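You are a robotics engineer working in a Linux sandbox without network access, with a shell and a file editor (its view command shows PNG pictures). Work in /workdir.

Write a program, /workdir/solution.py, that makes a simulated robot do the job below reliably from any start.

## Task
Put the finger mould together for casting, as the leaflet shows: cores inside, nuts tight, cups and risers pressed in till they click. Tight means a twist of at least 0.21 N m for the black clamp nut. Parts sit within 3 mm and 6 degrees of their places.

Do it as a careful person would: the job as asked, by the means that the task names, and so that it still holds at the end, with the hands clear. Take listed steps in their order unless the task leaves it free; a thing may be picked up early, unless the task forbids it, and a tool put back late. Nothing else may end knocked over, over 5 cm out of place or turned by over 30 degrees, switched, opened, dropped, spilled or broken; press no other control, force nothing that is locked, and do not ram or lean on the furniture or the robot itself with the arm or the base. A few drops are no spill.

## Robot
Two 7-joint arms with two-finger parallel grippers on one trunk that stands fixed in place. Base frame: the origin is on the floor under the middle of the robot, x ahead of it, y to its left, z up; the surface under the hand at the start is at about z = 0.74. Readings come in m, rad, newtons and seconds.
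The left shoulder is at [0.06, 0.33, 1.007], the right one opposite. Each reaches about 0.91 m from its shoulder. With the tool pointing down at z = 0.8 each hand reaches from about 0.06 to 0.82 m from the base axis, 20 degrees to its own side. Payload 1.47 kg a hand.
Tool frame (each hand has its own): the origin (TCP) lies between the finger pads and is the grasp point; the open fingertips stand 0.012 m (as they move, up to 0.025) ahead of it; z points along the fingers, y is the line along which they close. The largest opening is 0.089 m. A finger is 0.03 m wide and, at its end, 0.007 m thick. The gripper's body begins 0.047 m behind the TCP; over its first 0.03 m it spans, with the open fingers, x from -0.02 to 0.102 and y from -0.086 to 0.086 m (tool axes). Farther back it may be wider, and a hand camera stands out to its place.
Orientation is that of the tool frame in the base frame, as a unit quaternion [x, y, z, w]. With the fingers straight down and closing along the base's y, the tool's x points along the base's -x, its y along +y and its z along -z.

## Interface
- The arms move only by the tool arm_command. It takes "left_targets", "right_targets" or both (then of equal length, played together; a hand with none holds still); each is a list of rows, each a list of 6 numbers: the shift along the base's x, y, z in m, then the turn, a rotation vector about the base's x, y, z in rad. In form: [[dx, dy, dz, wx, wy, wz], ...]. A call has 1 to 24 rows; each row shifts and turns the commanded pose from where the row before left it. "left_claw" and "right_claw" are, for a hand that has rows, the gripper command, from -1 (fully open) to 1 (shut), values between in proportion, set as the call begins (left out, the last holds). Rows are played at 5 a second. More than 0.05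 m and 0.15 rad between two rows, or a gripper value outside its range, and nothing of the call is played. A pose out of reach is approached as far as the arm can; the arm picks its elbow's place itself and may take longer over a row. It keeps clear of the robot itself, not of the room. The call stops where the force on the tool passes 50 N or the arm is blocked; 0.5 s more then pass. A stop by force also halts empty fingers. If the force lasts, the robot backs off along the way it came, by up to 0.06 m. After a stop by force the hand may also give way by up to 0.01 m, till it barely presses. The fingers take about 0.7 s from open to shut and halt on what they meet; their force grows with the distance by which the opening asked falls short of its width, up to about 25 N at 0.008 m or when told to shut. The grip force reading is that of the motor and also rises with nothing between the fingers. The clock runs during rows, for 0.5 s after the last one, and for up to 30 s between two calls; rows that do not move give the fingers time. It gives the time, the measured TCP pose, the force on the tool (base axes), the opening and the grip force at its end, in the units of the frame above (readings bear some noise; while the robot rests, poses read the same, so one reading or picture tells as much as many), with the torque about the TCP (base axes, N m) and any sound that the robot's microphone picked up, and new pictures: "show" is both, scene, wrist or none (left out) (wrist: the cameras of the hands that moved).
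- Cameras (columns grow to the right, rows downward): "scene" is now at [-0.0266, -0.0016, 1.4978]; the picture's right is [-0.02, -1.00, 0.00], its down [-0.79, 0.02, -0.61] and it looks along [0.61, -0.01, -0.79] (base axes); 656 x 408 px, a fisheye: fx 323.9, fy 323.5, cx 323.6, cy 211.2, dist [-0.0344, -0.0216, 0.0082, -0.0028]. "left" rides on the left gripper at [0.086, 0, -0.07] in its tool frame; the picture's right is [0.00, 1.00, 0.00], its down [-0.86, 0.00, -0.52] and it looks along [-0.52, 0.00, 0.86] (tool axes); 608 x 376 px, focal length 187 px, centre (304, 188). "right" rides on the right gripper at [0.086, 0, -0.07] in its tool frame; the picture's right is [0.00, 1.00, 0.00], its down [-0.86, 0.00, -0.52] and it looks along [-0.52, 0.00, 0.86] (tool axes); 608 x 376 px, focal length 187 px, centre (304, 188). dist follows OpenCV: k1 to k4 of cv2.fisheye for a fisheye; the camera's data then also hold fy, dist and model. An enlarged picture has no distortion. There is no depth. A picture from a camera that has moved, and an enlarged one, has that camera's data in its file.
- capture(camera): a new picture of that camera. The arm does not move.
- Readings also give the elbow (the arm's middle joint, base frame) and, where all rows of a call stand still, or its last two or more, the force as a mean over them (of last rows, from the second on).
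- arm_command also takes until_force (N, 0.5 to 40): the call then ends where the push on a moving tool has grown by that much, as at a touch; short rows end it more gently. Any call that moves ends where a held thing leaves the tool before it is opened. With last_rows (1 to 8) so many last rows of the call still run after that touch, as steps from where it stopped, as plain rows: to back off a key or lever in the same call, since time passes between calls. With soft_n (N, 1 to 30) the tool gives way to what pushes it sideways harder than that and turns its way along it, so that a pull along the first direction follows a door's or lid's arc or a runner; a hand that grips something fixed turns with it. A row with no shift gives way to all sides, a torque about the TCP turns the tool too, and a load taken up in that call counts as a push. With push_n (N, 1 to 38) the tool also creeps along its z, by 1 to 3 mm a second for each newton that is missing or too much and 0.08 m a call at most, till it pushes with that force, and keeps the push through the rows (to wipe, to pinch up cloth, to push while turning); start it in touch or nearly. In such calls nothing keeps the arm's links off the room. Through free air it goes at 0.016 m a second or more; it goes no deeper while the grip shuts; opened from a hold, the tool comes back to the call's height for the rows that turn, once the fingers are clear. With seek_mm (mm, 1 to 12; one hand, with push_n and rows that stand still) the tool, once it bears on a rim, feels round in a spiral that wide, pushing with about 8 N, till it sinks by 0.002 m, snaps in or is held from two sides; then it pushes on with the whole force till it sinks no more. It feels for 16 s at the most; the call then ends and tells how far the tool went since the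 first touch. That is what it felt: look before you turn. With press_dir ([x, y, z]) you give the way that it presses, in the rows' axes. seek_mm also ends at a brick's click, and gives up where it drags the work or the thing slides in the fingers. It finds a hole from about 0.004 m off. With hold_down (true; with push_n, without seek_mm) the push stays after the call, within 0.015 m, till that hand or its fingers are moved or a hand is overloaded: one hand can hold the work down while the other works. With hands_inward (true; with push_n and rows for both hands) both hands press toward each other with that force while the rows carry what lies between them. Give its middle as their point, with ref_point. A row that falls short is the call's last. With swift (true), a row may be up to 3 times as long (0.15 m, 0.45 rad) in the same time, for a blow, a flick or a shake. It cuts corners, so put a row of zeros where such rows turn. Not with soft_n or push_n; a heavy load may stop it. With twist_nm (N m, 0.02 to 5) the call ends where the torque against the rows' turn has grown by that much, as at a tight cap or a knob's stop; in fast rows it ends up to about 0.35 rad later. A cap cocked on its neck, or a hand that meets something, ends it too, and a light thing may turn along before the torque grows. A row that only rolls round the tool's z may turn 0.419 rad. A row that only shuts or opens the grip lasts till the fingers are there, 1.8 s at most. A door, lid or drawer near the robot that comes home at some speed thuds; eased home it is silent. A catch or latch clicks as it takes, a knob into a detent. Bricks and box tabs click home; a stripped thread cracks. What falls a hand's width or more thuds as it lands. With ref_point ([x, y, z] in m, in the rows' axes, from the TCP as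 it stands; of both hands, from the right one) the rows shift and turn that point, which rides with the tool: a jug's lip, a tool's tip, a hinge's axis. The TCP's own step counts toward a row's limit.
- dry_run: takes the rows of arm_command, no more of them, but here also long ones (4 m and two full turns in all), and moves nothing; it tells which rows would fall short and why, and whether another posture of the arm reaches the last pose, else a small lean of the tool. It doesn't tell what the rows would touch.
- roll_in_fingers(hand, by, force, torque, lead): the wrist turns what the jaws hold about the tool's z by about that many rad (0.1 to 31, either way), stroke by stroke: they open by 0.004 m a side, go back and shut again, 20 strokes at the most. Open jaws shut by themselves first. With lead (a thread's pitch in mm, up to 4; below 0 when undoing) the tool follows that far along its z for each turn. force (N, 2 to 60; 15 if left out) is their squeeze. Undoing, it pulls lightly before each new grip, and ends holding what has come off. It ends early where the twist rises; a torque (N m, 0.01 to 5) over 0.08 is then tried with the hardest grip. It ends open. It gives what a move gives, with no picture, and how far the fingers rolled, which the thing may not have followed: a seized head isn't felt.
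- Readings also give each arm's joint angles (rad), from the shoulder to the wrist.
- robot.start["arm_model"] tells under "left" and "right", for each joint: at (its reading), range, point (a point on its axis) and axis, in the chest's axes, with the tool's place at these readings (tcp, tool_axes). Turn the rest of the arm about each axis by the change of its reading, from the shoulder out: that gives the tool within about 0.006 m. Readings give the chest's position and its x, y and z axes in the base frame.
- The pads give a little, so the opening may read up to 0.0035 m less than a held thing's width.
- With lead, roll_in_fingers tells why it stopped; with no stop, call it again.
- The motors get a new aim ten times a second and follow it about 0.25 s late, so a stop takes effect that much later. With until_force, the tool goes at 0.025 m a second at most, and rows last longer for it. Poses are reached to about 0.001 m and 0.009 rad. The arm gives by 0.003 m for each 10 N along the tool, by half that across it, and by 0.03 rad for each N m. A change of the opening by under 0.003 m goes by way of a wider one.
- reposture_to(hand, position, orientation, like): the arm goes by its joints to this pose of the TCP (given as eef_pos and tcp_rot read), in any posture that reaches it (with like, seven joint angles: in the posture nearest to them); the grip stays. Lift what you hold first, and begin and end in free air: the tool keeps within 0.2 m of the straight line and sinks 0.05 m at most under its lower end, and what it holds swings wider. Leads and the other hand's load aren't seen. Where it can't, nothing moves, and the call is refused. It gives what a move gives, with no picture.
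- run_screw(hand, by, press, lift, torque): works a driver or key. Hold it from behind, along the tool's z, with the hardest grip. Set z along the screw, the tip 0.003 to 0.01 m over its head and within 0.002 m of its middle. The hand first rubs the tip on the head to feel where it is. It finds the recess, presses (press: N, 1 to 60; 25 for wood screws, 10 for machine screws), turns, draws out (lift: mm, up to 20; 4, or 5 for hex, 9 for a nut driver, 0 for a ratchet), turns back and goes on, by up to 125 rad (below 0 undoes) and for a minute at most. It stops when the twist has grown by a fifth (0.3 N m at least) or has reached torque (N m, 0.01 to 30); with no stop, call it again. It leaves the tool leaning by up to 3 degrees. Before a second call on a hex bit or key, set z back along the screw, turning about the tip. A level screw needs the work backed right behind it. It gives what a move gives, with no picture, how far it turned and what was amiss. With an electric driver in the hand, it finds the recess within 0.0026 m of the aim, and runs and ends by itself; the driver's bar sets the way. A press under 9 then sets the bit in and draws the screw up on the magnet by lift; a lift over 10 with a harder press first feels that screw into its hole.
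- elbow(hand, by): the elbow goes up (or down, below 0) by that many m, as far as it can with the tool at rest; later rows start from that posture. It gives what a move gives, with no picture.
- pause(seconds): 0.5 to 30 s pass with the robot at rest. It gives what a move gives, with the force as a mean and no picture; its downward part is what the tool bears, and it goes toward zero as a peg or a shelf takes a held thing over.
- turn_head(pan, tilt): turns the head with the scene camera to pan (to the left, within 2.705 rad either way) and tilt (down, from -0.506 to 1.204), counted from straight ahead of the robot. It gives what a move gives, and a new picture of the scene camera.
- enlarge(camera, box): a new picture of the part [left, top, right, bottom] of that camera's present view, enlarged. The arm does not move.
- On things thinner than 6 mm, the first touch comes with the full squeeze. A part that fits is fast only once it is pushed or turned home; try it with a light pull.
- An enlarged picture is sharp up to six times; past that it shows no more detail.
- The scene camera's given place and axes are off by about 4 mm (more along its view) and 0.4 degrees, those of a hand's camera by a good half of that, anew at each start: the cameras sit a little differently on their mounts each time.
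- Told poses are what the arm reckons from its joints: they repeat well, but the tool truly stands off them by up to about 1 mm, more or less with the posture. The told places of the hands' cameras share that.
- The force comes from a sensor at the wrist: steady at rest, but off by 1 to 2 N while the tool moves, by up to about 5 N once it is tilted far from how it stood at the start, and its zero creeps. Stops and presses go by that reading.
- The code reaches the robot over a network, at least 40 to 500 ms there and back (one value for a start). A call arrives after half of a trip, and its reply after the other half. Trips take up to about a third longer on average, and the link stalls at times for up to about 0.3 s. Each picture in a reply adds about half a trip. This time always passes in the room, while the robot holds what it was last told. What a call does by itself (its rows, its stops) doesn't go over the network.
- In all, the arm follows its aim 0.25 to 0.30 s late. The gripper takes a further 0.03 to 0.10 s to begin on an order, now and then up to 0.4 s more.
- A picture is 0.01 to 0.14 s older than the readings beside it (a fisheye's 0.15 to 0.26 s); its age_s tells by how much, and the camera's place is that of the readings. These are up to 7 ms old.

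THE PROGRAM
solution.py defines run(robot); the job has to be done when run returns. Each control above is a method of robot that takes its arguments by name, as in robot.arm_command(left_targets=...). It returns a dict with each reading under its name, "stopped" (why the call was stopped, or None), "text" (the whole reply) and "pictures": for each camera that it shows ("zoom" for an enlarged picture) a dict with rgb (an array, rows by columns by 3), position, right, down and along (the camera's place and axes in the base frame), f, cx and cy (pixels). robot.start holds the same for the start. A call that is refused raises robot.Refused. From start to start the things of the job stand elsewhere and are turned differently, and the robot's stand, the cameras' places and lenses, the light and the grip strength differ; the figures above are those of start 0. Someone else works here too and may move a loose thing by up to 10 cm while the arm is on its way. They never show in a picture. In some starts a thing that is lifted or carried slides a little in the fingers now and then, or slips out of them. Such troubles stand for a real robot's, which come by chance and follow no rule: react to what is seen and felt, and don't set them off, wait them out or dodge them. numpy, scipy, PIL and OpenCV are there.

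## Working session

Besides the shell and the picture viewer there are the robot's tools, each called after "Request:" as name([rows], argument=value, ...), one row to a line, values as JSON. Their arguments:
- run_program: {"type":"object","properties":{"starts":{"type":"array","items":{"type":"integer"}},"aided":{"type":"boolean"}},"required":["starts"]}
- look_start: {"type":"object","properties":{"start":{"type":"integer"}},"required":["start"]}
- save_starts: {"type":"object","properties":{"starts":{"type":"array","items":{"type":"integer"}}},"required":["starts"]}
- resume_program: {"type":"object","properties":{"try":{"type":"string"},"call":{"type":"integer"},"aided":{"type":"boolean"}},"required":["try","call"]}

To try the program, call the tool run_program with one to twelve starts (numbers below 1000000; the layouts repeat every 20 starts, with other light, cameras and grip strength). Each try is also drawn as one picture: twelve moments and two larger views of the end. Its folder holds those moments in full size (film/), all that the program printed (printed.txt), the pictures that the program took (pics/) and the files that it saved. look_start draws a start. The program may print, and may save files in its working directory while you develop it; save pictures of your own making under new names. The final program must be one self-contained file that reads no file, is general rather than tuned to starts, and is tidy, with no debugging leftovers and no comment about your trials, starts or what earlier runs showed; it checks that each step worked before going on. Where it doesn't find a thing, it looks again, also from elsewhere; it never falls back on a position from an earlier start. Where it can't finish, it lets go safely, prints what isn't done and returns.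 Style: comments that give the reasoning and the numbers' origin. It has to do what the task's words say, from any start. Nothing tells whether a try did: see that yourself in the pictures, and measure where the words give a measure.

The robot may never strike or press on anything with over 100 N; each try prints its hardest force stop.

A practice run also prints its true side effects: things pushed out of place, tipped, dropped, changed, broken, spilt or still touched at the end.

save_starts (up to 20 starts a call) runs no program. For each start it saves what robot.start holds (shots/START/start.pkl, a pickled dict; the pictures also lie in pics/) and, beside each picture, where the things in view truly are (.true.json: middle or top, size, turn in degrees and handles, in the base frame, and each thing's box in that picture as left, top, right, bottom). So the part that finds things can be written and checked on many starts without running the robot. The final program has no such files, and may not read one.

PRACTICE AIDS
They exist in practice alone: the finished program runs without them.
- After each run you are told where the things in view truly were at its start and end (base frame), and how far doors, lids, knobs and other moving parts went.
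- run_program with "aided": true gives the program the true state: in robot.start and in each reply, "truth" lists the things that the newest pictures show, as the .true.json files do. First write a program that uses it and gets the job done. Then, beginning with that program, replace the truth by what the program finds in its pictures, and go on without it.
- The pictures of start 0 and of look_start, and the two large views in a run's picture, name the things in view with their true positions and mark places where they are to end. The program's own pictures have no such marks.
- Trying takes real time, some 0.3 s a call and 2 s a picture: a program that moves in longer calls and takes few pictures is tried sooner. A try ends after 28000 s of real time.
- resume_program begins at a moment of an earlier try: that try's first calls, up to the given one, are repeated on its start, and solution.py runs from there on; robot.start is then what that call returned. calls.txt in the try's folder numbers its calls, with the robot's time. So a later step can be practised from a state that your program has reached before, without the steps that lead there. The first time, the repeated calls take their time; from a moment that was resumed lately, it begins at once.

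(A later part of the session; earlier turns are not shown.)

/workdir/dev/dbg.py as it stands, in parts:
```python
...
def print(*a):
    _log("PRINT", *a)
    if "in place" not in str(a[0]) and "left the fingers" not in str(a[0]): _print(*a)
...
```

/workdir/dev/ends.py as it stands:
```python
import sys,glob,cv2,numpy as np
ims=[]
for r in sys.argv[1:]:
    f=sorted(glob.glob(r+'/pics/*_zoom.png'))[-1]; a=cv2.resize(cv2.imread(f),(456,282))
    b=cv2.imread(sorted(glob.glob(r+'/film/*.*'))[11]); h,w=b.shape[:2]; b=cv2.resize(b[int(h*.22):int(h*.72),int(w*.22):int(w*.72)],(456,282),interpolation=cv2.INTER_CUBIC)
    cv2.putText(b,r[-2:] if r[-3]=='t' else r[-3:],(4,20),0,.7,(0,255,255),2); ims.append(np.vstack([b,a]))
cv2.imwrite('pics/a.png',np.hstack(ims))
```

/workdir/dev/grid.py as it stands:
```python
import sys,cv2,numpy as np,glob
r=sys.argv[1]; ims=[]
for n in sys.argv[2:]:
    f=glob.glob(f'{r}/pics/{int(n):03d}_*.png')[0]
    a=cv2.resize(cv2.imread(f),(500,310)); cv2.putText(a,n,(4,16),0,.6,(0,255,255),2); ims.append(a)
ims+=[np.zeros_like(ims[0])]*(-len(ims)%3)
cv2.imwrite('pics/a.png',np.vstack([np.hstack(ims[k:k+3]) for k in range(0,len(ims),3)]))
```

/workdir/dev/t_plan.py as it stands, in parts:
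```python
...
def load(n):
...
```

Request:
run_program(starts=[65,67,70,74,76,84,88,93])

```text
start 65: the program ran to its end; ended at 1176 s after 503 calls; force stops 0; side effects: none; picture: runs/039_start65/film.png
truly, at the start (base frame, m): clamp plate middle [0.48, 0.045, 0.773], turned -90.0 degrees; orange mould half middle [0.348, 0.305, 0.748], turned -89.0 degrees; grey mould half middle [0.526, 0.302, 0.748], turned 113.0 degrees; finger core middle [0.33, -0.158, 0.768], turned 91.0 degrees; finger core middle [0.543, -0.216, 0.768], turned 152.0 degrees; finger core middle [0.369, -0.245, 0.767], turned -90.0 degrees; steel dowel middle [0.35, 0.117, 0.758], turned -31.0 degrees; clamp washer middle [0.601, 0.13, 0.744], turned 109.0 degrees; steel dowel middle [0.342, 0.16, 0.758], turned -93.0 degrees; clamp washer middle [0.303, 0.153, 0.744], turned -151.0 degrees; pouring cup middle [0.314, -0.03, 0.758], turned -172.0 degrees; vent riser middle [0.268, -0.118, 0.761], turned -174.0 degrees; pouring cup middle [0.453, -0.318, 0.758], turned 1.0 degrees; vent riser middle [0.356, -0.049, 0.761], turned 74.0 degrees; pouring cup middle [0.617, -0.276, 0.758], turned -58.0 degrees; vent riser middle [0.599, 0.066, 0.761], turned 38.0 degrees
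truly, at the end (base frame, m): clamp plate middle [0.481, 0.045, 0.773], turned -90.0 degrees; orange mould half middle [0.481, 0.045, 0.758], turned -90.0 degrees; grey mould half middle [0.481, 0.045, 0.774], turned -90.0 degrees; finger core middle [0.472, 0.045, 0.768], turned -90.0 degrees; finger core middle [0.473, 0.079, 0.768], turned -90.0 degrees; finger core middle [0.472, 0.011, 0.768], turned -90.0 degrees; steel dowel middle [0.522, -0.011, 0.768], turned -57.0 degrees; clamp washer middle [0.48, -0.038, 0.786], turned 98.0 degrees; steel dowel middle [0.523, 0.101, 0.768], turned -110.0 degrees; clamp washer middle [0.481, 0.128, 0.786], turned -167.0 degrees; pouring cup middle [0.453, 0.011, 0.794], turned 159.0 degrees; vent riser middle [0.515, 0.044, 0.797], turned -144.0 degrees; pouring cup middle [0.453, 0.079, 0.794], turned 90.0 degrees; vent riser middle [0.515, 0.01, 0.797], turned 43.0 degrees; pouring cup middle [0.453, 0.045, 0.794], turned -13.0 degrees; vent riser middle [0.515, 0.078, 0.797], turned 97.0 degrees
moving the nut out of the way
orange half is in place
dowel is in place
dowel is in place
core is in place
core is in place
core is in place
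grey half: it isn't where it seemed to be
grey half is in place
washer is in place
washer is in place
nut is in place
nut is in place
cup is in place
cup is in place
cup is in place
riser is in place
riser is in place
riser is in place
the mould is together

start 67: the program ran to its end; ended at 1026 s after 441 calls; force stops 0; side effects: none; picture: runs/039_start67/film.png
truly, at the start (base frame, m): clamp plate middle [0.425, 0.055, 0.773], turned -90.0 degrees; orange mould half middle [0.301, 0.309, 0.748], turned -93.0 degrees; grey mould half middle [0.463, 0.296, 0.748], turned -75.0 degrees; finger core middle [0.31, -0.072, 0.754], turned -150.0 degrees; finger core middle [0.319, -0.19, 0.767], turned -90.0 degrees; finger core middle [0.319, -0.245, 0.767], turned -90.0 degrees; steel dowel middle [0.552, -0.064, 0.758], turned -86.0 degrees; clamp washer middle [0.304, 0.09, 0.744], turned 152.0 degrees; steel dowel middle [0.347, 0.066, 0.758], turned 27.0 degrees; clamp washer middle [0.331, 0.021, 0.744], turned 53.0 degrees; pouring cup middle [0.514, 0.013, 0.758], turned 99.0 degrees; vent riser middle [0.388, -0.335, 0.761], turned 175.0 degrees; pouring cup middle [0.537, -0.233, 0.758], turned -58.0 degrees; vent riser middle [0.326, -0.305, 0.761], turned 56.0 degrees; pouring cup middle [0.563, -0.291, 0.758], turned 179.0 degrees; vent riser middle [0.55, 0.039, 0.761], turned -60.0 degrees
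truly, at the end (base frame, m): clamp plate middle [0.425, 0.055, 0.773], turned -90.0 degrees; orange mould half middle [0.424, 0.054, 0.758], turned -90.0 degrees; grey mould half middle [0.424, 0.054, 0.774], turned -90.0 degrees; finger core middle [0.416, 0.088, 0.768], turned -90.0 degrees; finger core middle [0.416, 0.021, 0.768], turned -90.0 degrees; finger core middle [0.415, 0.054, 0.768], turned -90.0 degrees; steel dowel middle [0.466, -0.002, 0.768], turned -70.0 degrees; clamp washer middle [0.424, -0.028, 0.786], turned 150.0 degrees; steel dowel middle [0.467, 0.11, 0.768], turned -14.0 degrees; clamp washer middle [0.425, 0.138, 0.786], turned 97.0 degrees; pouring cup middle [0.396, 0.02, 0.794], turned 53.0 degrees; vent riser middle [0.458, 0.054, 0.797], turned -110.0 degrees; pouring cup middle [0.396, 0.054, 0.794], turned 31.0 degrees; vent riser middle [0.458, 0.02, 0.797], turned 70.0 degrees; pouring cup middle [0.396, 0.088, 0.794], turned -136.0 degrees; vent riser middle [0.458, 0.088, 0.797], turned -59.0 degrees
orange half is in place
dowel is in place
dowel is in place
core is in place
core is in place
core is in place
grey half is in place
washer is in place
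washer is in place
nut is in place
nut is in place
cup is in place
cup is in place
cup is in place
riser is in place
riser is in place
riser is in place
the mould is together

start 70: the program ran to its end; ended at 1160 s after 490 calls; force stops 0; side effects: none; picture: runs/039_start70/film.png
truly, at the start (base frame, m): clamp plate middle [0.525, 0.105, 0.773], turned -90.0 degrees; orange mould half middle [0.384, 0.371, 0.748], turned -94.0 degrees; grey mould half middle [0.583, 0.36, 0.748], turned -91.0 degrees; finger core middle [0.337, -0.027, 0.757], turned 3.0 degrees; finger core middle [0.515, -0.158, 0.768], turned -95.0 degrees; finger core middle [0.346, -0.226, 0.756], turned 180.0 degrees; steel dowel middle [0.6, 0.202, 0.758], turned 179.0 degrees; clamp washer middle [0.422, 0.165, 0.744], turned 33.0 degrees; steel dowel middle [0.626, 0.196, 0.758], turned -173.0 degrees; clamp washer middle [0.343, 0.002, 0.744], turned -119.0 degrees; pouring cup middle [0.543, -0.296, 0.758], turned -44.0 degrees; vent riser middle [0.408, 0.125, 0.761], turned -140.0 degrees; pouring cup middle [0.68, -0.195, 0.758], turned -176.0 degrees; vent riser middle [0.446, -0.267, 0.761], turned 101.0 degrees; pouring cup middle [0.613, -0.233, 0.767], turned 165.0 degrees; vent riser middle [0.668, -0.242, 0.761], turned -20.0 degrees
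truly, at the end (base frame, m): clamp plate middle [0.523, 0.104, 0.773], turned -91.0 degrees; orange mould half middle [0.524, 0.104, 0.758], turned -90.0 degrees; grey mould half middle [0.524, 0.104, 0.774], turned -90.0 degrees; finger core middle [0.516, 0.137, 0.768], turned -90.0 degrees; finger core middle [0.516, 0.07, 0.768], turned -91.0 degrees; finger core middle [0.516, 0.104, 0.768], turned -91.0 degrees; steel dowel middle [0.566, 0.047, 0.768], turned 162.0 degrees; clamp washer middle [0.522, 0.021, 0.786], turned -63.0 degrees; steel dowel middle [0.567, 0.159, 0.768], turned -175.0 degrees; clamp washer middle [0.524, 0.187, 0.786], turned -88.0 degrees; pouring cup middle [0.496, 0.104, 0.794], turned 46.0 degrees; vent riser middle [0.558, 0.137, 0.797], turned -127.0 degrees; pouring cup middle [0.496, 0.138, 0.794], turned -146.0 degrees; vent riser middle [0.558, 0.103, 0.797], turned 175.0 degrees; pouring cup middle [0.496, 0.07, 0.794], turned -152.0 degrees; vent riser middle [0.558, 0.069, 0.797], turned 10.0 degrees
orange half is in place
dowel: it isn't where it seemed to be
dowel is in place
dowel is in place
core is in place
core is in place
core is in place
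grey half is in place
washer is in place
washer is in place
nut is in place
nut is in place
cup is in place
cup is in place
cup is in place
riser is in place
riser is in place
riser is in place
the mould is together

start 74: the program ran to its end; ended at 1093 s after 491 calls; force stops 0; side effects: none; picture: runs/039_start74/film.png
truly, at the start (base frame, m): clamp plate middle [0.525, 0.105, 0.773], turned -90.0 degrees; orange mould half middle [0.364, 0.376, 0.748], turned -91.0 degrees; grey mould half middle [0.557, 0.347, 0.748], turned -101.0 degrees; finger core middle [0.401, -0.106, 0.767], turned -93.0 degrees; finger core middle [0.407, -0.24, 0.756], turned 105.0 degrees; finger core middle [0.543, -0.293, 0.747], turned 164.0 degrees; steel dowel middle [0.433, 0.195, 0.758], turned 2.0 degrees; clamp washer middle [0.367, 0.221, 0.744], turned 0.0 degrees; steel dowel middle [0.31, 0.206, 0.758], turned -9.0 degrees; clamp washer middle [0.43, 0.023, 0.744], turned -42.0 degrees; pouring cup middle [0.684, -0.199, 0.758], turned -117.0 degrees; vent riser middle [0.352, 0.003, 0.761], turned -124.0 degrees; pouring cup middle [0.619, 0.084, 0.758], turned -37.0 degrees; vent riser middle [0.39, -0.016, 0.761], turned 45.0 degrees; pouring cup middle [0.445, -0.049, 0.752], turned -27.0 degrees; vent riser middle [0.624, 0.037, 0.761], turned -59.0 degrees
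truly, at the end (base frame, m): clamp plate middle [0.525, 0.105, 0.773], turned -90.0 degrees; orange mould half middle [0.525, 0.105, 0.758], turned -90.0 degrees; grey mould half middle [0.525, 0.105, 0.774], turned -90.0 degrees; finger core middle [0.517, 0.105, 0.768], turned -90.0 degrees; finger core middle [0.517, 0.138, 0.768], turned -90.0 degrees; finger core middle [0.516, 0.071, 0.768], turned -90.0 degrees; steel dowel middle [0.567, 0.161, 0.768], turned 2.0 degrees; clamp washer middle [0.525, 0.022, 0.786], turned -31.0 degrees; steel dowel middle [0.567, 0.049, 0.768], turned -39.0 degrees; clamp washer middle [0.525, 0.188, 0.786], turned -58.0 degrees; pouring cup middle [0.497, 0.139, 0.794], turned -43.0 degrees; vent riser middle [0.559, 0.105, 0.797], turned -94.0 degrees; pouring cup middle [0.497, 0.071, 0.794], turned -97.0 degrees; vent riser middle [0.559, 0.071, 0.797], turned 60.0 degrees; pouring cup middle [0.497, 0.105, 0.794], turned 4.0 degrees; vent riser middle [0.559, 0.139, 0.797], turned -34.0 degrees
orange half is in place
dowel is in place
dowel is in place
core is in place
core is in place
core is in place
grey half is in place
washer is in place
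washer is in place
nut is in place
nut is in place
cup is in place
cup is in place
cup is in place
riser is in place
riser is in place
riser is in place
the mould is together

start 76: the program ran to its end; ended at 2675 s after 1087 calls; force stops 0; side effects: none; picture: runs/039_start76/film.png
truly, at the start (base frame, m): clamp plate middle [0.575, 0.155, 0.773], turned -90.0 degrees; orange mould half middle [0.425, 0.396, 0.748], turned -81.0 degrees; grey mould half middle [0.623, 0.412, 0.748], turned -92.0 degrees; finger core middle [0.493, -0.108, 0.764], turned -141.0 degrees; finger core middle [0.559, -0.252, 0.747], turned -138.0 degrees; finger core middle [0.564, 0.017, 0.748], turned -87.0 degrees; steel dowel middle [0.694, 0.108, 0.758], turned 164.0 degrees; clamp washer middle [0.67, 0.055, 0.744], turned 157.0 degrees; steel dowel middle [0.421, 0.239, 0.758], turned 58.0 degrees; clamp washer middle [0.382, 0.044, 0.744], turned -88.0 degrees; pouring cup middle [0.683, -0.032, 0.758], turned 167.0 degrees; vent riser middle [0.657, 0.206, 0.761], turned 82.0 degrees; pouring cup middle [0.411, -0.145, 0.767], turned -16.0 degrees; vent riser middle [0.454, 0.078, 0.761], turned 136.0 degrees; pouring cup middle [0.386, -0.207, 0.758], turned -159.0 degrees; vent riser middle [0.669, -0.219, 0.761], turned 171.0 degrees
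truly, at the end (base frame, m): clamp plate middle [0.572, 0.155, 0.773], turned -89.0 degrees; orange mould half middle [0.572, 0.155, 0.758], turned -88.0 degrees; grey mould half middle [0.572, 0.155, 0.774], turned -88.0 degrees; finger core middle [0.564, 0.155, 0.768], turned -88.0 degrees; finger core middle [0.564, 0.121, 0.768], turned -88.0 degrees; finger core middle [0.562, 0.189, 0.768], turned -88.0 degrees; steel dowel middle [0.612, 0.213, 0.768], turned -166.0 degrees; clamp washer middle [0.57, 0.238, 0.787], turned 175.0 degrees; steel dowel middle [0.616, 0.101, 0.768], turned 63.0 degrees; clamp washer middle [0.574, 0.073, 0.786], turned -102.0 degrees; pouring cup middle [0.683, -0.032, 0.758], turned 167.0 degrees; vent riser middle [0.657, 0.206, 0.761], turned 82.0 degrees; pouring cup middle [0.411, -0.145, 0.767], turned -16.0 degrees; vent riser middle [0.454, 0.078, 0.761], turned 136.0 degrees; pouring cup middle [0.386, -0.207, 0.758], turned -159.0 degrees; vent riser middle [0.669, -0.219, 0.761], turned 171.0 degrees
orange half is in place
dowel is in place
dowel is in place
core is in place
core is in place
core is in place
grey half is in place
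washer is in place
washer is in place
nut is in place
nut: no hand can get at it
nut: no hand can get at it
nut: none is to be seen
nut: no hand can get at it
nut: no hand can get at it
nut: no hand can get at it
nut: none is to be seen
nut: no hand can get at it
nut: none is to be seen
nut: no hand can get at it
nut: none is to be seen
giving up: none is to be seen
not done: 1 x nut, 3 x cup, 3 x riser

start 84: the program ran to its end; ended at 1168 s after 479 calls; force stops 0; side effects: none; picture: runs/039_start84/film.png
truly, at the start (base frame, m): clamp plate middle [0.525, 0.055, 0.773], turned -90.0 degrees; orange mould half middle [0.36, 0.279, 0.748], turned -89.0 degrees; grey mould half middle [0.568, 0.33, 0.748], turned -88.0 degrees; finger core middle [0.441, 0.203, 0.748], turned -5.0 degrees; finger core middle [0.456, -0.178, 0.766], turned -77.0 degrees; finger core middle [0.565, -0.144, 0.768], turned 160.0 degrees; steel dowel middle [0.641, 0.089, 0.758], turned -179.0 degrees; clamp washer middle [0.423, 0.016, 0.744], turned -180.0 degrees; steel dowel middle [0.632, -0.002, 0.758], turned -38.0 degrees; clamp washer middle [0.394, -0.341, 0.744], turned 2.0 degrees; pouring cup middle [0.446, -0.12, 0.767], turned -16.0 degrees; vent riser middle [0.637, 0.117, 0.761], turned -4.0 degrees; pouring cup middle [0.449, -0.32, 0.758], turned 18.0 degrees; vent riser middle [0.54, -0.307, 0.746], turned 2.0 degrees; pouring cup middle [0.659, -0.246, 0.758], turned 109.0 degrees; vent riser middle [0.634, -0.168, 0.761], turned -118.0 degrees
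truly, at the end (base frame, m): clamp plate middle [0.523, 0.056, 0.773], turned -89.0 degrees; orange mould half middle [0.523, 0.056, 0.758], turned -89.0 degrees; grey mould half middle [0.523, 0.056, 0.774], turned -89.0 degrees; finger core middle [0.514, 0.022, 0.768], turned -89.0 degrees; finger core middle [0.515, 0.056, 0.768], turned -89.0 degrees; finger core middle [0.514, 0.09, 0.768], turned -89.0 degrees; steel dowel middle [0.566, 0.001, 0.768], turned -138.0 degrees; clamp washer middle [0.521, 0.139, 0.786], turned -149.0 degrees; steel dowel middle [0.564, 0.113, 0.768], turned -12.0 degrees; clamp washer middle [0.524, -0.027, 0.786], turned 34.0 degrees; pouring cup middle [0.496, 0.022, 0.794], turned 0.0 degrees; vent riser middle [0.557, 0.023, 0.797], turned -15.0 degrees; pouring cup middle [0.495, 0.056, 0.794], turned 109.0 degrees; vent riser middle [0.556, 0.091, 0.797], turned -65.0 degrees; pouring cup middle [0.494, 0.09, 0.794], turned 140.0 degrees; vent riser middle [0.557, 0.057, 0.797], turned -42.0 degrees
orange half is in place
dowel is in place
dowel is in place
core is in place
core is in place
core is in place
grey half is in place
washer is in place
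washer is in place
nut is in place
nut is in place
cup is in place
cup is in place
cup is in place
riser is in place
riser is in place
riser is in place
the mould is together

start 88: the program ran to its end; ended at 1312 s after 573 calls; force stops 0; side effects: none; picture: runs/039_start88/film.png
truly, at the start (base frame, m): clamp plate middle [0.425, 0.055, 0.773], turned -90.0 degrees; orange mould half middle [0.279, 0.319, 0.748], turned -77.0 degrees; grey mould half middle [0.477, 0.291, 0.748], turned 102.0 degrees; finger core middle [0.301, -0.074, 0.754], turned -7.0 degrees; finger core middle [0.302, 0.072, 0.748], turned 10.0 degrees; finger core middle [0.475, -0.227, 0.768], turned 4.0 degrees; clamp washer middle [0.236, 0.145, 0.744], turned -120.0 degrees; steel dowel middle [0.532, 0.147, 0.758], turned 68.0 degrees; clamp washer middle [0.525, 0.079, 0.744], turned 17.0 degrees; pouring cup middle [0.543, -0.202, 0.758], turned -176.0 degrees; vent riser middle [0.509, 0.047, 0.746], turned 150.0 degrees; pouring cup middle [0.54, -0.285, 0.758], turned -121.0 degrees; vent riser middle [0.347, -0.11, 0.755], turned -90.0 degrees; pouring cup middle [0.539, -0.155, 0.758], turned -114.0 degrees; vent riser middle [0.387, -0.337, 0.761], turned -42.0 degrees; black clamp nut middle [0.333, 0.09, 0.75], turned 44.0 degrees
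truly, at the end (base frame, m): clamp plate middle [0.425, 0.055, 0.773], turned -90.0 degrees; orange mould half middle [0.424, 0.055, 0.758], turned -90.0 degrees; grey mould half middle [0.425, 0.055, 0.774], turned -90.0 degrees; finger core middle [0.415, 0.089, 0.768], turned -90.0 degrees; finger core middle [0.415, 0.055, 0.768], turned -91.0 degrees; finger core middle [0.415, 0.021, 0.768], turned -90.0 degrees; clamp washer middle [0.425, 0.138, 0.786], turned -150.0 degrees; steel dowel middle [0.466, -0.001, 0.768], turned 63.0 degrees; clamp washer middle [0.424, -0.029, 0.786], turned 2.0 degrees; pouring cup middle [0.397, 0.021, 0.794], turned -176.0 degrees; vent riser middle [0.459, 0.055, 0.797], turned -6.0 degrees; pouring cup middle [0.397, 0.055, 0.794], turned -76.0 degrees; vent riser middle [0.459, 0.089, 0.797], turned -156.0 degrees; pouring cup middle [0.397, 0.089, 0.794], turned -3.0 degrees; vent riser middle [0.459, 0.021, 0.797], turned 32.0 degrees; black clamp nut middle [0.425, 0.138, 0.801], turned 64.0 degrees
moving the riser out of the way
orange half is in place
dowel is in place
dowel is in place
core is in place
core is in place
moving the nut out of the way
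core is in place
grey half is in place
washer is in place
washer is in place
nut is in place
nut is in place
cup is in place
cup is in place
cup: it isn't where it seemed to be
cup is in place
riser is in place
riser is in place
riser is in place
the mould is together

start 93: the program ran to its end; ended at 1368 s after 526 calls; force stops 0; side effects: none; picture: runs/039_start93/film.png
truly, at the start (base frame, m): clamp plate middle [0.519, 0.177, 0.773], turned -93.0 degrees; orange mould half middle [0.338, 0.424, 0.748], turned -91.0 degrees; grey mould half middle [0.519, 0.427, 0.748], turned -88.0 degrees; finger core middle [0.311, -0.026, 0.768], turned 122.0 degrees; finger core middle [0.457, -0.228, 0.767], turned -17.0 degrees; finger core middle [0.337, -0.175, 0.759], turned -161.0 degrees; steel dowel middle [0.515, 0.05, 0.745], turned 38.0 degrees; clamp washer middle [0.388, 0.079, 0.744], turned 15.0 degrees; steel dowel middle [0.419, 0.13, 0.758], turned -156.0 degrees; clamp washer middle [0.374, 0.174, 0.744], turned -25.0 degrees; pouring cup middle [0.591, -0.176, 0.758], turned 57.0 degrees; vent riser middle [0.302, 0.217, 0.761], turned -97.0 degrees; pouring cup middle [0.336, 0.082, 0.758], turned -144.0 degrees; vent riser middle [0.557, -0.241, 0.761], turned 89.0 degrees; pouring cup middle [0.582, -0.031, 0.752], turned -4.0 degrees; vent riser middle [0.441, -0.015, 0.77], turned -100.0 degrees
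truly, at the end (base frame, m): clamp plate middle [0.517, 0.177, 0.773], turned -92.0 degrees; orange mould half middle [0.517, 0.177, 0.758], turned -93.0 degrees; grey mould half middle [0.517, 0.177, 0.774], turned -93.0 degrees; finger core middle [0.507, 0.143, 0.768], turned -92.0 degrees; finger core middle [0.509, 0.211, 0.768], turned -92.0 degrees; finger core middle [0.509, 0.177, 0.768], turned -92.0 degrees; steel dowel middle [0.562, 0.231, 0.768], turned -106.0 degrees; clamp washer middle [0.52, 0.26, 0.786], turned 42.0 degrees; steel dowel middle [0.557, 0.119, 0.768], turned -156.0 degrees; clamp washer middle [0.514, 0.094, 0.786], turned -42.0 degrees; pouring cup middle [0.488, 0.144, 0.794], turned 99.0 degrees; vent riser middle [0.55, 0.141, 0.797], turned -115.0 degrees; pouring cup middle [0.489, 0.178, 0.794], turned -117.0 degrees; vent riser middle [0.551, 0.175, 0.797], turned 161.0 degrees; pouring cup middle [0.491, 0.212, 0.794], turned 103.0 degrees; vent riser middle [0.553, 0.209, 0.797], turned -95.0 degrees
orange half is in place
dowel is in place
dowel is in place
core is in place
core is in place
core is in place
grey half is in place
washer is in place
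washer is in place
nut: it isn't where it seemed to be
nut is in place
nut is in place
cup is in place
cup is in place
cup is in place
riser is in place
riser is in place
riser is in place
the mould is together
```

```bash
cd /workdir; python3 dev/ends.py runs/039_start{65,67,70,74}; cp pics/a.png pics/b1.png; python3 dev/ends.py runs/039_start{76,84,88,93}; cp pics/a.png pics/b2.png; python3 - <<'E'
import cv2,numpy as np
a,b=cv2.imread('pics/b1.png'),cv2.imread('pics/b2.png')
cv2.imwrite('pics/b.png',np.vstack([a[:282],b[:282]]))
E
grep -n "roll_in\|turn_head" runs/039_start76/calls.txt; ls runs/039_start76/pics/*.png | sed 's/.*\///;s/_.*//' | sort -n| tr '\n' ' ' | cut -c1-900; python3 - <<'E'
import json,glob
for f in glob.glob('/workdir/shots/16/**/*scene*.true.json',recursive=True):
    d=json.load(open(f)); d=d if isinstance(d,list) else d.get('things',d)
    print([ (t['name'],t.get('centre'),t.get('tilt')) for t in d if 'nut' in t['name']])
E
```

```text
7:7 18.7 s turn_head
337:337 770.8 s roll_in_fingers
338:338 833.2 s roll_in_fingers
339:339 867.1 s roll_in_fingers
348:348 888.3 s turn_head
357:357 910.0 s turn_head
501:501 1242.8 s turn_head
527:527 1318.8 s turn_head
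558:558 1399.4 s turn_head
590:590 1482.3 s turn_head
742:742 1843.8 s turn_head
767:767 1913.8 s turn_head
913:913 2253.8 s turn_head
944:944 2335.6 s turn_head
000 000 000 001 002 009 010 011 012 013 014 015 016 017 021 025 029 032 036 040 045 049 052 059 062 066 071 082 084 092 109 119 120 126 130 140 141 147 151 161 162 169 174 183 184 191 197 208 216 219 227 238 246 249 257 266 267 274 279 285 295 297 304 321 332 333 338 344 353 354 360 365 374 375 388 392 393 394 395 396 397 398 399 400 401 402 403 404 405 406 407 408 409 414 419 422 426 429 432 435 438 442 445 448 452 455 458 461 464 467 470 473 478 481 484 488 492 495 498 502 505 508 512 517 520 527 530 533 538 542 545 548 550 551 552 553 554 555 556 557 558 563 566 569 573 577 578 579 580 581 582 583 584 585 591 595 598 601 605 609 610 611 612 613 614 615 616 617 623 627 631 634 638 642 643 644 645 646 647 648 649 650 655 659 664 667 670 673 676 680 684 687 690 693 696 699 702 705 708 711 715 718 721 724 728 732 735 738 742 745 748 753 759 762 765 768 774 777 780 785 790 793 796 798 799 
[]
```

View /workdir/pics/b.png

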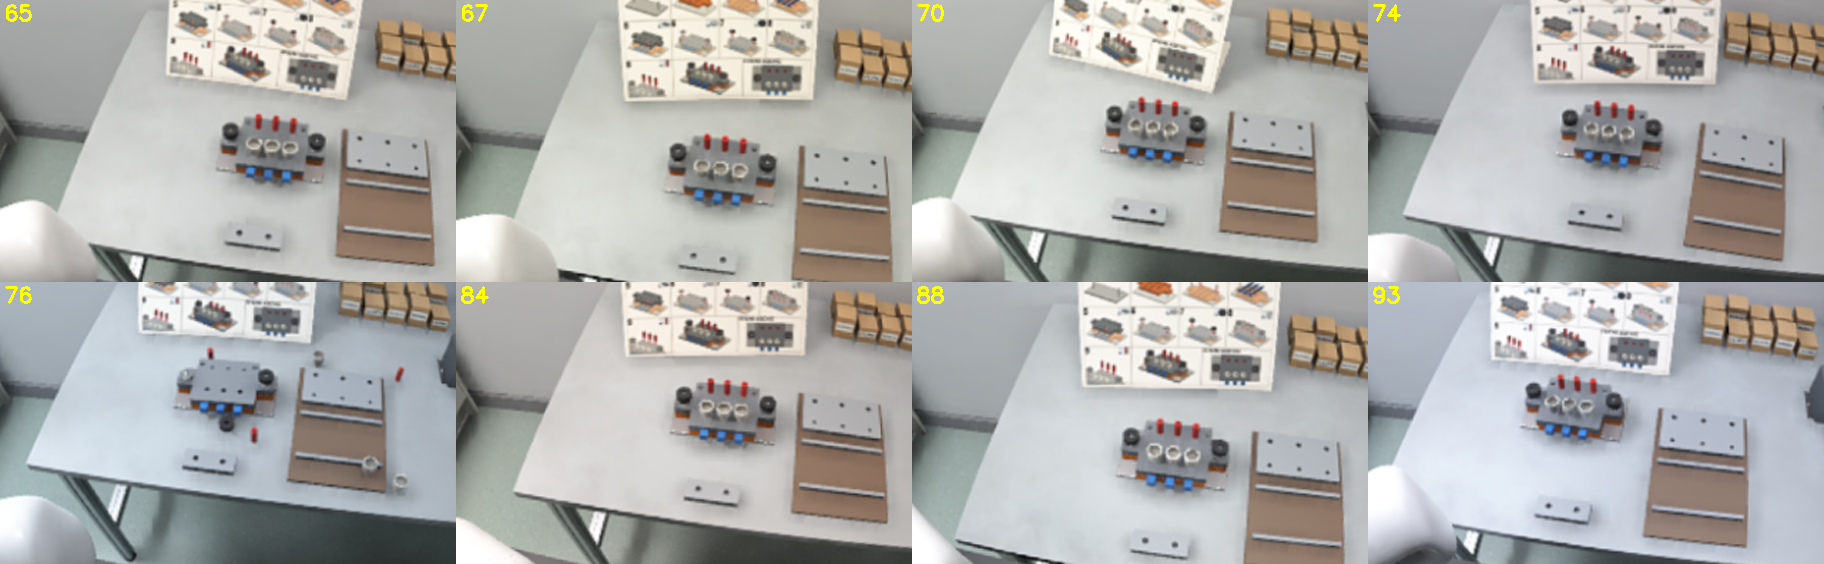

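View /workdir/runs/039_start76/film.png

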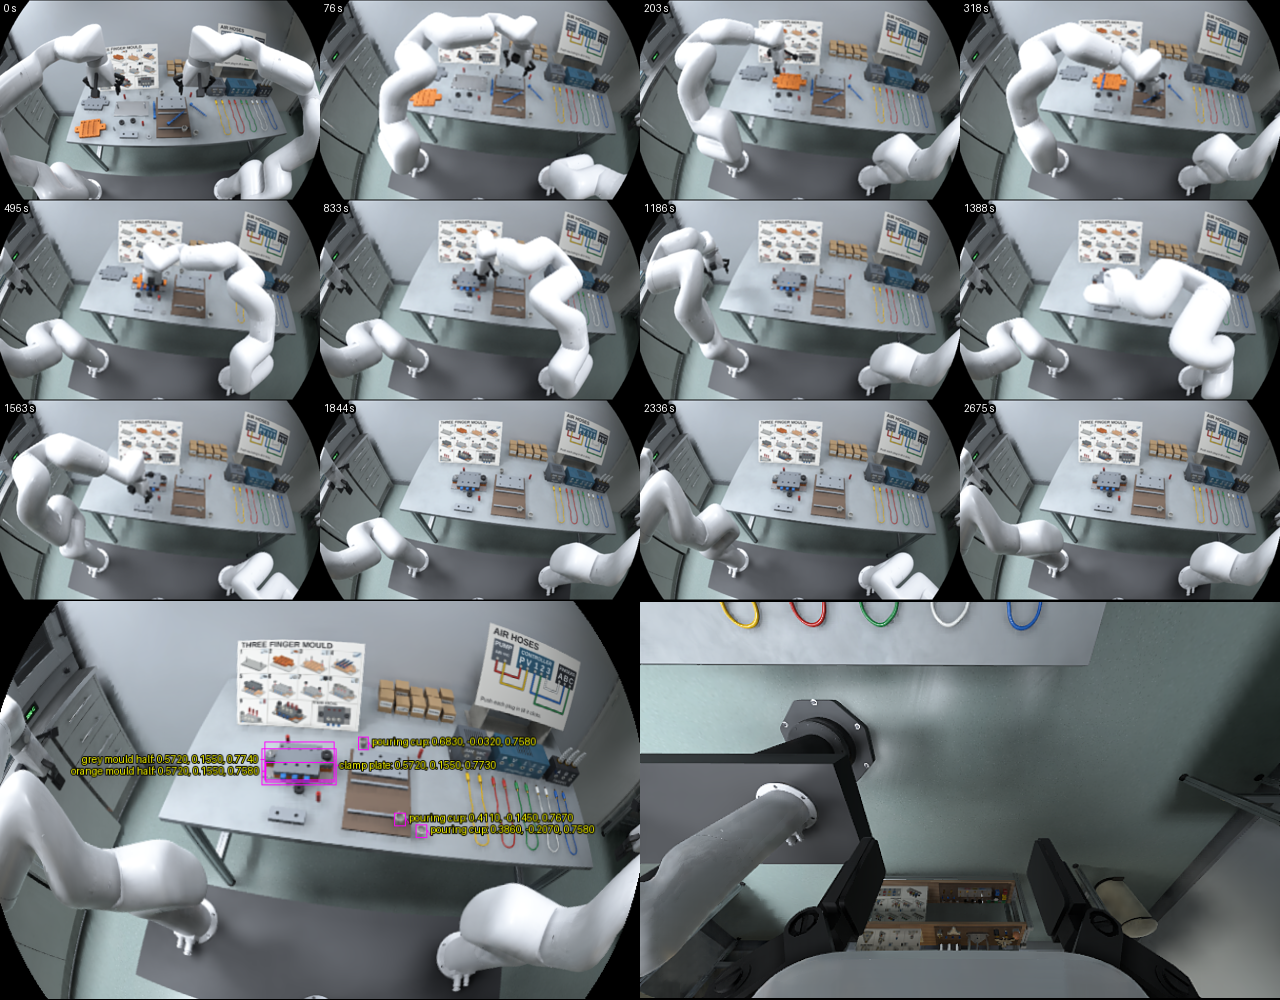

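```bash
cd /workdir; sed -n 322,366p runs/039_start76/calls.txt | cut -c1-40 | paste - - - - ; python3 dev/grid.py runs/039_start76 332 338 344 353 360 365 374 375 388 414 419 422
```

```text
322 679.8 s dry_run	323 683.7 s arm_command	324 684.2 s enlarge	325 685.0 s dry_run
326 685.4 s dry_run	327 687.8 s arm_command	328 689.5 s arm_command	329 691.7 s arm_command
330 693.1 s arm_command	331 695.5 s arm_command	332 699.6 s arm_command	333 700.1 s enlarge
334 700.7 s enlarge	335 702.4 s arm_command	336 706.0 s arm_command	337 770.8 s roll_in_fingers
338 833.2 s roll_in_fingers	339 867.1 s roll_in_fingers	340 868.6 s arm_command	341 871.0 s arm_command
342 872.1 s dry_run	343 872.6 s dry_run	344 876.7 s arm_command	345 877.2 s enlarge
346 884.2 s arm_command	347 886.9 s arm_command	348 888.3 s turn_head	349 889.0 s enlarge
350 889.6 s enlarge	351 890.4 s enlarge	352 891.0 s enlarge	353 891.7 s enlarge
354 892.3 s enlarge	355 892.9 s enlarge	356 893.5 s enlarge	357 910.0 s turn_head
358 910.6 s enlarge	359 911.2 s enlarge	360 911.8 s enlarge	361 912.5 s enlarge
362 913.2 s enlarge	363 913.8 s enlarge	364 914.4 s enlarge	365 915.1 s enlarge
366 932.0 s elbow			
```

View /workdir/pics/a.png

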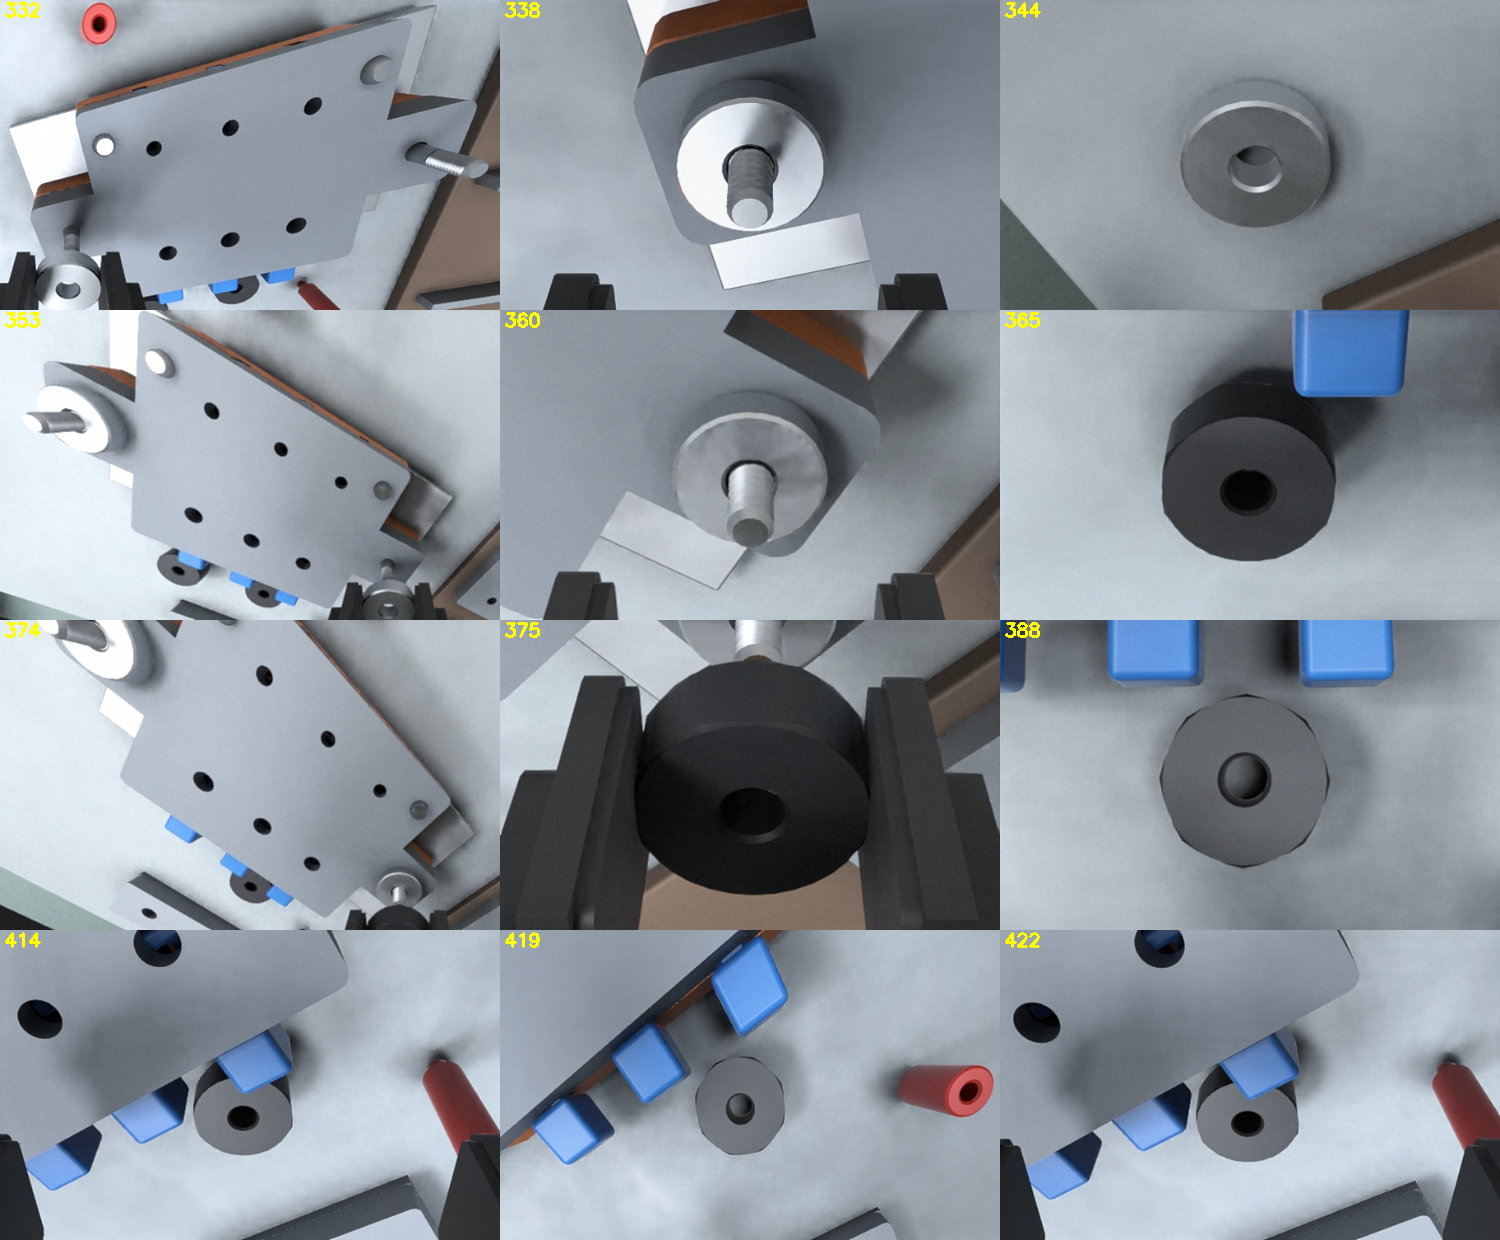

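```bash
cd /workdir; sed -n 140,200p src/f_plan.py; grep -n "^class Terrain" -A50 src/*.py | cut -d- -f3- | head -70; grep -n "^MARGINS" -B2 src/*.py; grep -n "^NUT" -A4 src/b_shapes.py
```

```text
                total = cost + Posture(shoulder, tools).strain
                for hand, T, penalty in self.shunned:
                    near = np.linalg.norm(tools[:, :3, 3] - T[:3, 3], axis=1) < 0.012
                    aligned = np.sum(tools[:, :3, :3] * T[:3, :3], (1, 2)) > 2.9
                    total[near & aligned & (hand == name)] += penalty
                costs[fair, h, g] = total
        return costs.min(1), poses[np.arange(len(poses))[:, None, None], costs.argmin(1)]

    def widen(self):
        """Add the chains that lead over free places of the table, with up to three changes of grip."""
        self.widened, shape = True, self.shape
        ways = ways_to_rest(shape)
        leaving = np.array([pose(spot) @ ways for spot in self.spots()]).reshape(-1, 3, 4, 4)
        under = self.terrain.under(carry_each(leaving[:, 0], shape.skin[::max(1, len(shape.skin) // 150)]), -1)
        leaving = leaving[np.ptp(under, axis=1) < 0.3 * MM]
        if not len(leaving):
            return
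        stops, turns = leaving[:, 0], twins(shape)
        take = self.rate(stops[:, None] @ turns, SLACK_TO_TAKE, 1.5)[0] + [grip.cost for grip in self.grips]
        leaving = leaving if shape in (CORE, CUP) else leaving[:, :1]
        put, poses = self.rate((leaving[:, :, None] @ turns).reshape(len(stops), -1, 4, 4), SLACK_TO_LEAVE, 1.5)
        # Pegs stand on feet of 5 to 7 mm.
        put += REGRASP + 3 * (shape in (DOWEL, CUP, RISER)) * (stops[:, 2, 2, None, None] > 0.9)
        for _ in range(3):
            onward = (take + (0 if self.goal is None else self.cost)).min((1, 2))
            total = put + onward[:, None, None]
            better = total.min(0) < self.cost
            self.next[better] = np.take_along_axis(poses, total.argmin(0)[None, ..., None, None], 0)[0][better]
            self.cost[better], self.final[better] = total.min(0)[better], False

    def grasps(self, T):
        """For each hand and grip, the cost of taking the part at T, and which of its twin poses that is meant for."""
        costs, poses = self.rate((T @ twins(self.shape))[None], SLACK_TO_TAKE, 1.5)
        return costs[0] + [grip.cost for grip in self.grips], poses[0]

    def take(self, T, ready=None):
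        """How to take the part that lies at T. A hand that is there already is changed only for a clear gain."""
        costs, poses = self.grasps(T)
        costs += [[2.5 * (ready not in (None, name))] for name in SHOULDERS]
        if not self.widened and (costs + self.cost).min() > REGRASP + costs.min():
            self.widen()
        h, g = np.unravel_index((costs + self.cost).argmin(), costs.shape)
        return Move((costs + self.cost)[h, g], list(SHOULDERS)[h], self.grips[g], poses[h, g])

    def put(self, hand, grip):
        """Where a part that is held so should go."""
        h, g = list(SHOULDERS).index(hand), self.grips.index(grip)
        if not self.widened and self.cost[h, g] > REGRASP:
            self.widen()
        return Move(self.cost[h, g], hand, grip, self.next[h, g], self.final[h, g])
src/c_vision.py:138:class Terrain:
    """The height of the table and of what stands on it, as a map with 1 mm cells."""
    FIRST, SIZE = np.array([0, -800]), np.array([1000, 1700])

    def __init__(self, things):
        self.things, self.maps = things, {}

    def map(self, level):
        if level not in self.maps:
            self.maps[level] = np.full(self.SIZE, TABLE, np.float32)
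            for first, roofs in (thing.roofs for thing in self.things):
                first = first - self.FIRST
                low, high = np.clip([first, first + roofs[level].shape], 0, self.SIZE)
                if np.all(high > low):
                    patch = self.maps[level][tuple(map(slice, low, high))]
                    patch[:] = np.maximum(patch, roofs[level][tuple(map(slice, low - first, high - first))])
        return self.maps[level]

    def under(self, points, level=0):
        """The height under each point, with all things grown sideways by MARGINS[level]."""
        i, j = (np.clip(points[..., k] / MM + 0.5 - self.FIRST[k], 0, self.SIZE[k] - 1).astype(int) for k in (0, 1))
        return self.map(level)[i, j]


def fit(shape, start, views, loose, swing, reach=3 * MM, axes=np.eye(3), pivot=None, others=(), prior=None):
    """Fit a pose to the edges. loose (m) and swing (rad) tell how far, along and about the given
    axes, it may stray from the prior; reach is how far off the start's edges may be."""
    prior = start if prior is None else prior
    pivot = shape.middle if pivot is None else pivot
    stiff = np.zeros((6, 6))
    stiff[:3, :3] = axes.T / (np.ones(3) * loose)[:, None]
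    stiff[3:, 3:] = axes.T / (np.ones(3) * swing)[:, None]
    scales = [v.f / np.linalg.norm(v.eye - carry(start, shape.middle)) for v in views]
    T = start
    for stage in reach * np.array([1, 0.7, 0.45, 0.25, 0.12, 0]):
        about = carry(T, pivot)
        rows, shifts, weights, widths, shown = [], [], [], [], []
        for view, scale in zip(views, scales):
            points, tangents, weight = view.edges(shape, T, others)
            if len(points) < 8:
                continue
            width = max(stage * scale, 1.5, 0.4 * MM * scale)
            normal, shift, trust = view.snap(points, tangents, width)
            uv = view.project(points)
            pull = np.stack([np.sum((view.project(points + 1e-5 * e) - uv) * normal, 1) for e in np.eye(3)], 1) / 1e-5
            # Edges err together (blur, bevels), so a picture counts as 20 readings of 0.1 mm + 0.3 px.
            noise = 0.3 + 0.1 * MM * scale
            rows.append(np.hstack([pull, np.cross(points - about, pull)]) / noise)
            shifts.append(shift / noise)
            weights.append(weight * trust * min(1, 20 / weight.sum()))
            widths.append(np.full(len(points), 0.4 * width / noise))
src/c_vision.py-7-
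src/c_vision.py-8-# Sideways clearances by which grasps are ranked: from a close fit up to ample room.
src/c_vision.py:9:MARGINS = np.array([0, 1.5, 3, 6, 11]) * MM
222:NUT = Shape("nut", [Lathe([(8.8, 0), (8.8, 7)]), Lathe([(14.7, 7), (14.7, 19), (15.2, 19), (15.2, 19.9)]),
223-                    Prism([16 * heading(a)[:2] for a in (np.arange(8) + 0.5) * np.pi / 4], (7, 19))],
224-            [(0, 0, 19.9, 4.9)], "black")
225-CUP = Shape("cup", [Lathe([(3.7, 0), (5, 2), (5, 7), (8, 7), (8, 11.7), (13.45, 20.7), (13.45, 37)])],
226-            [(0, 0, 37, 11.9)], "grey")
```

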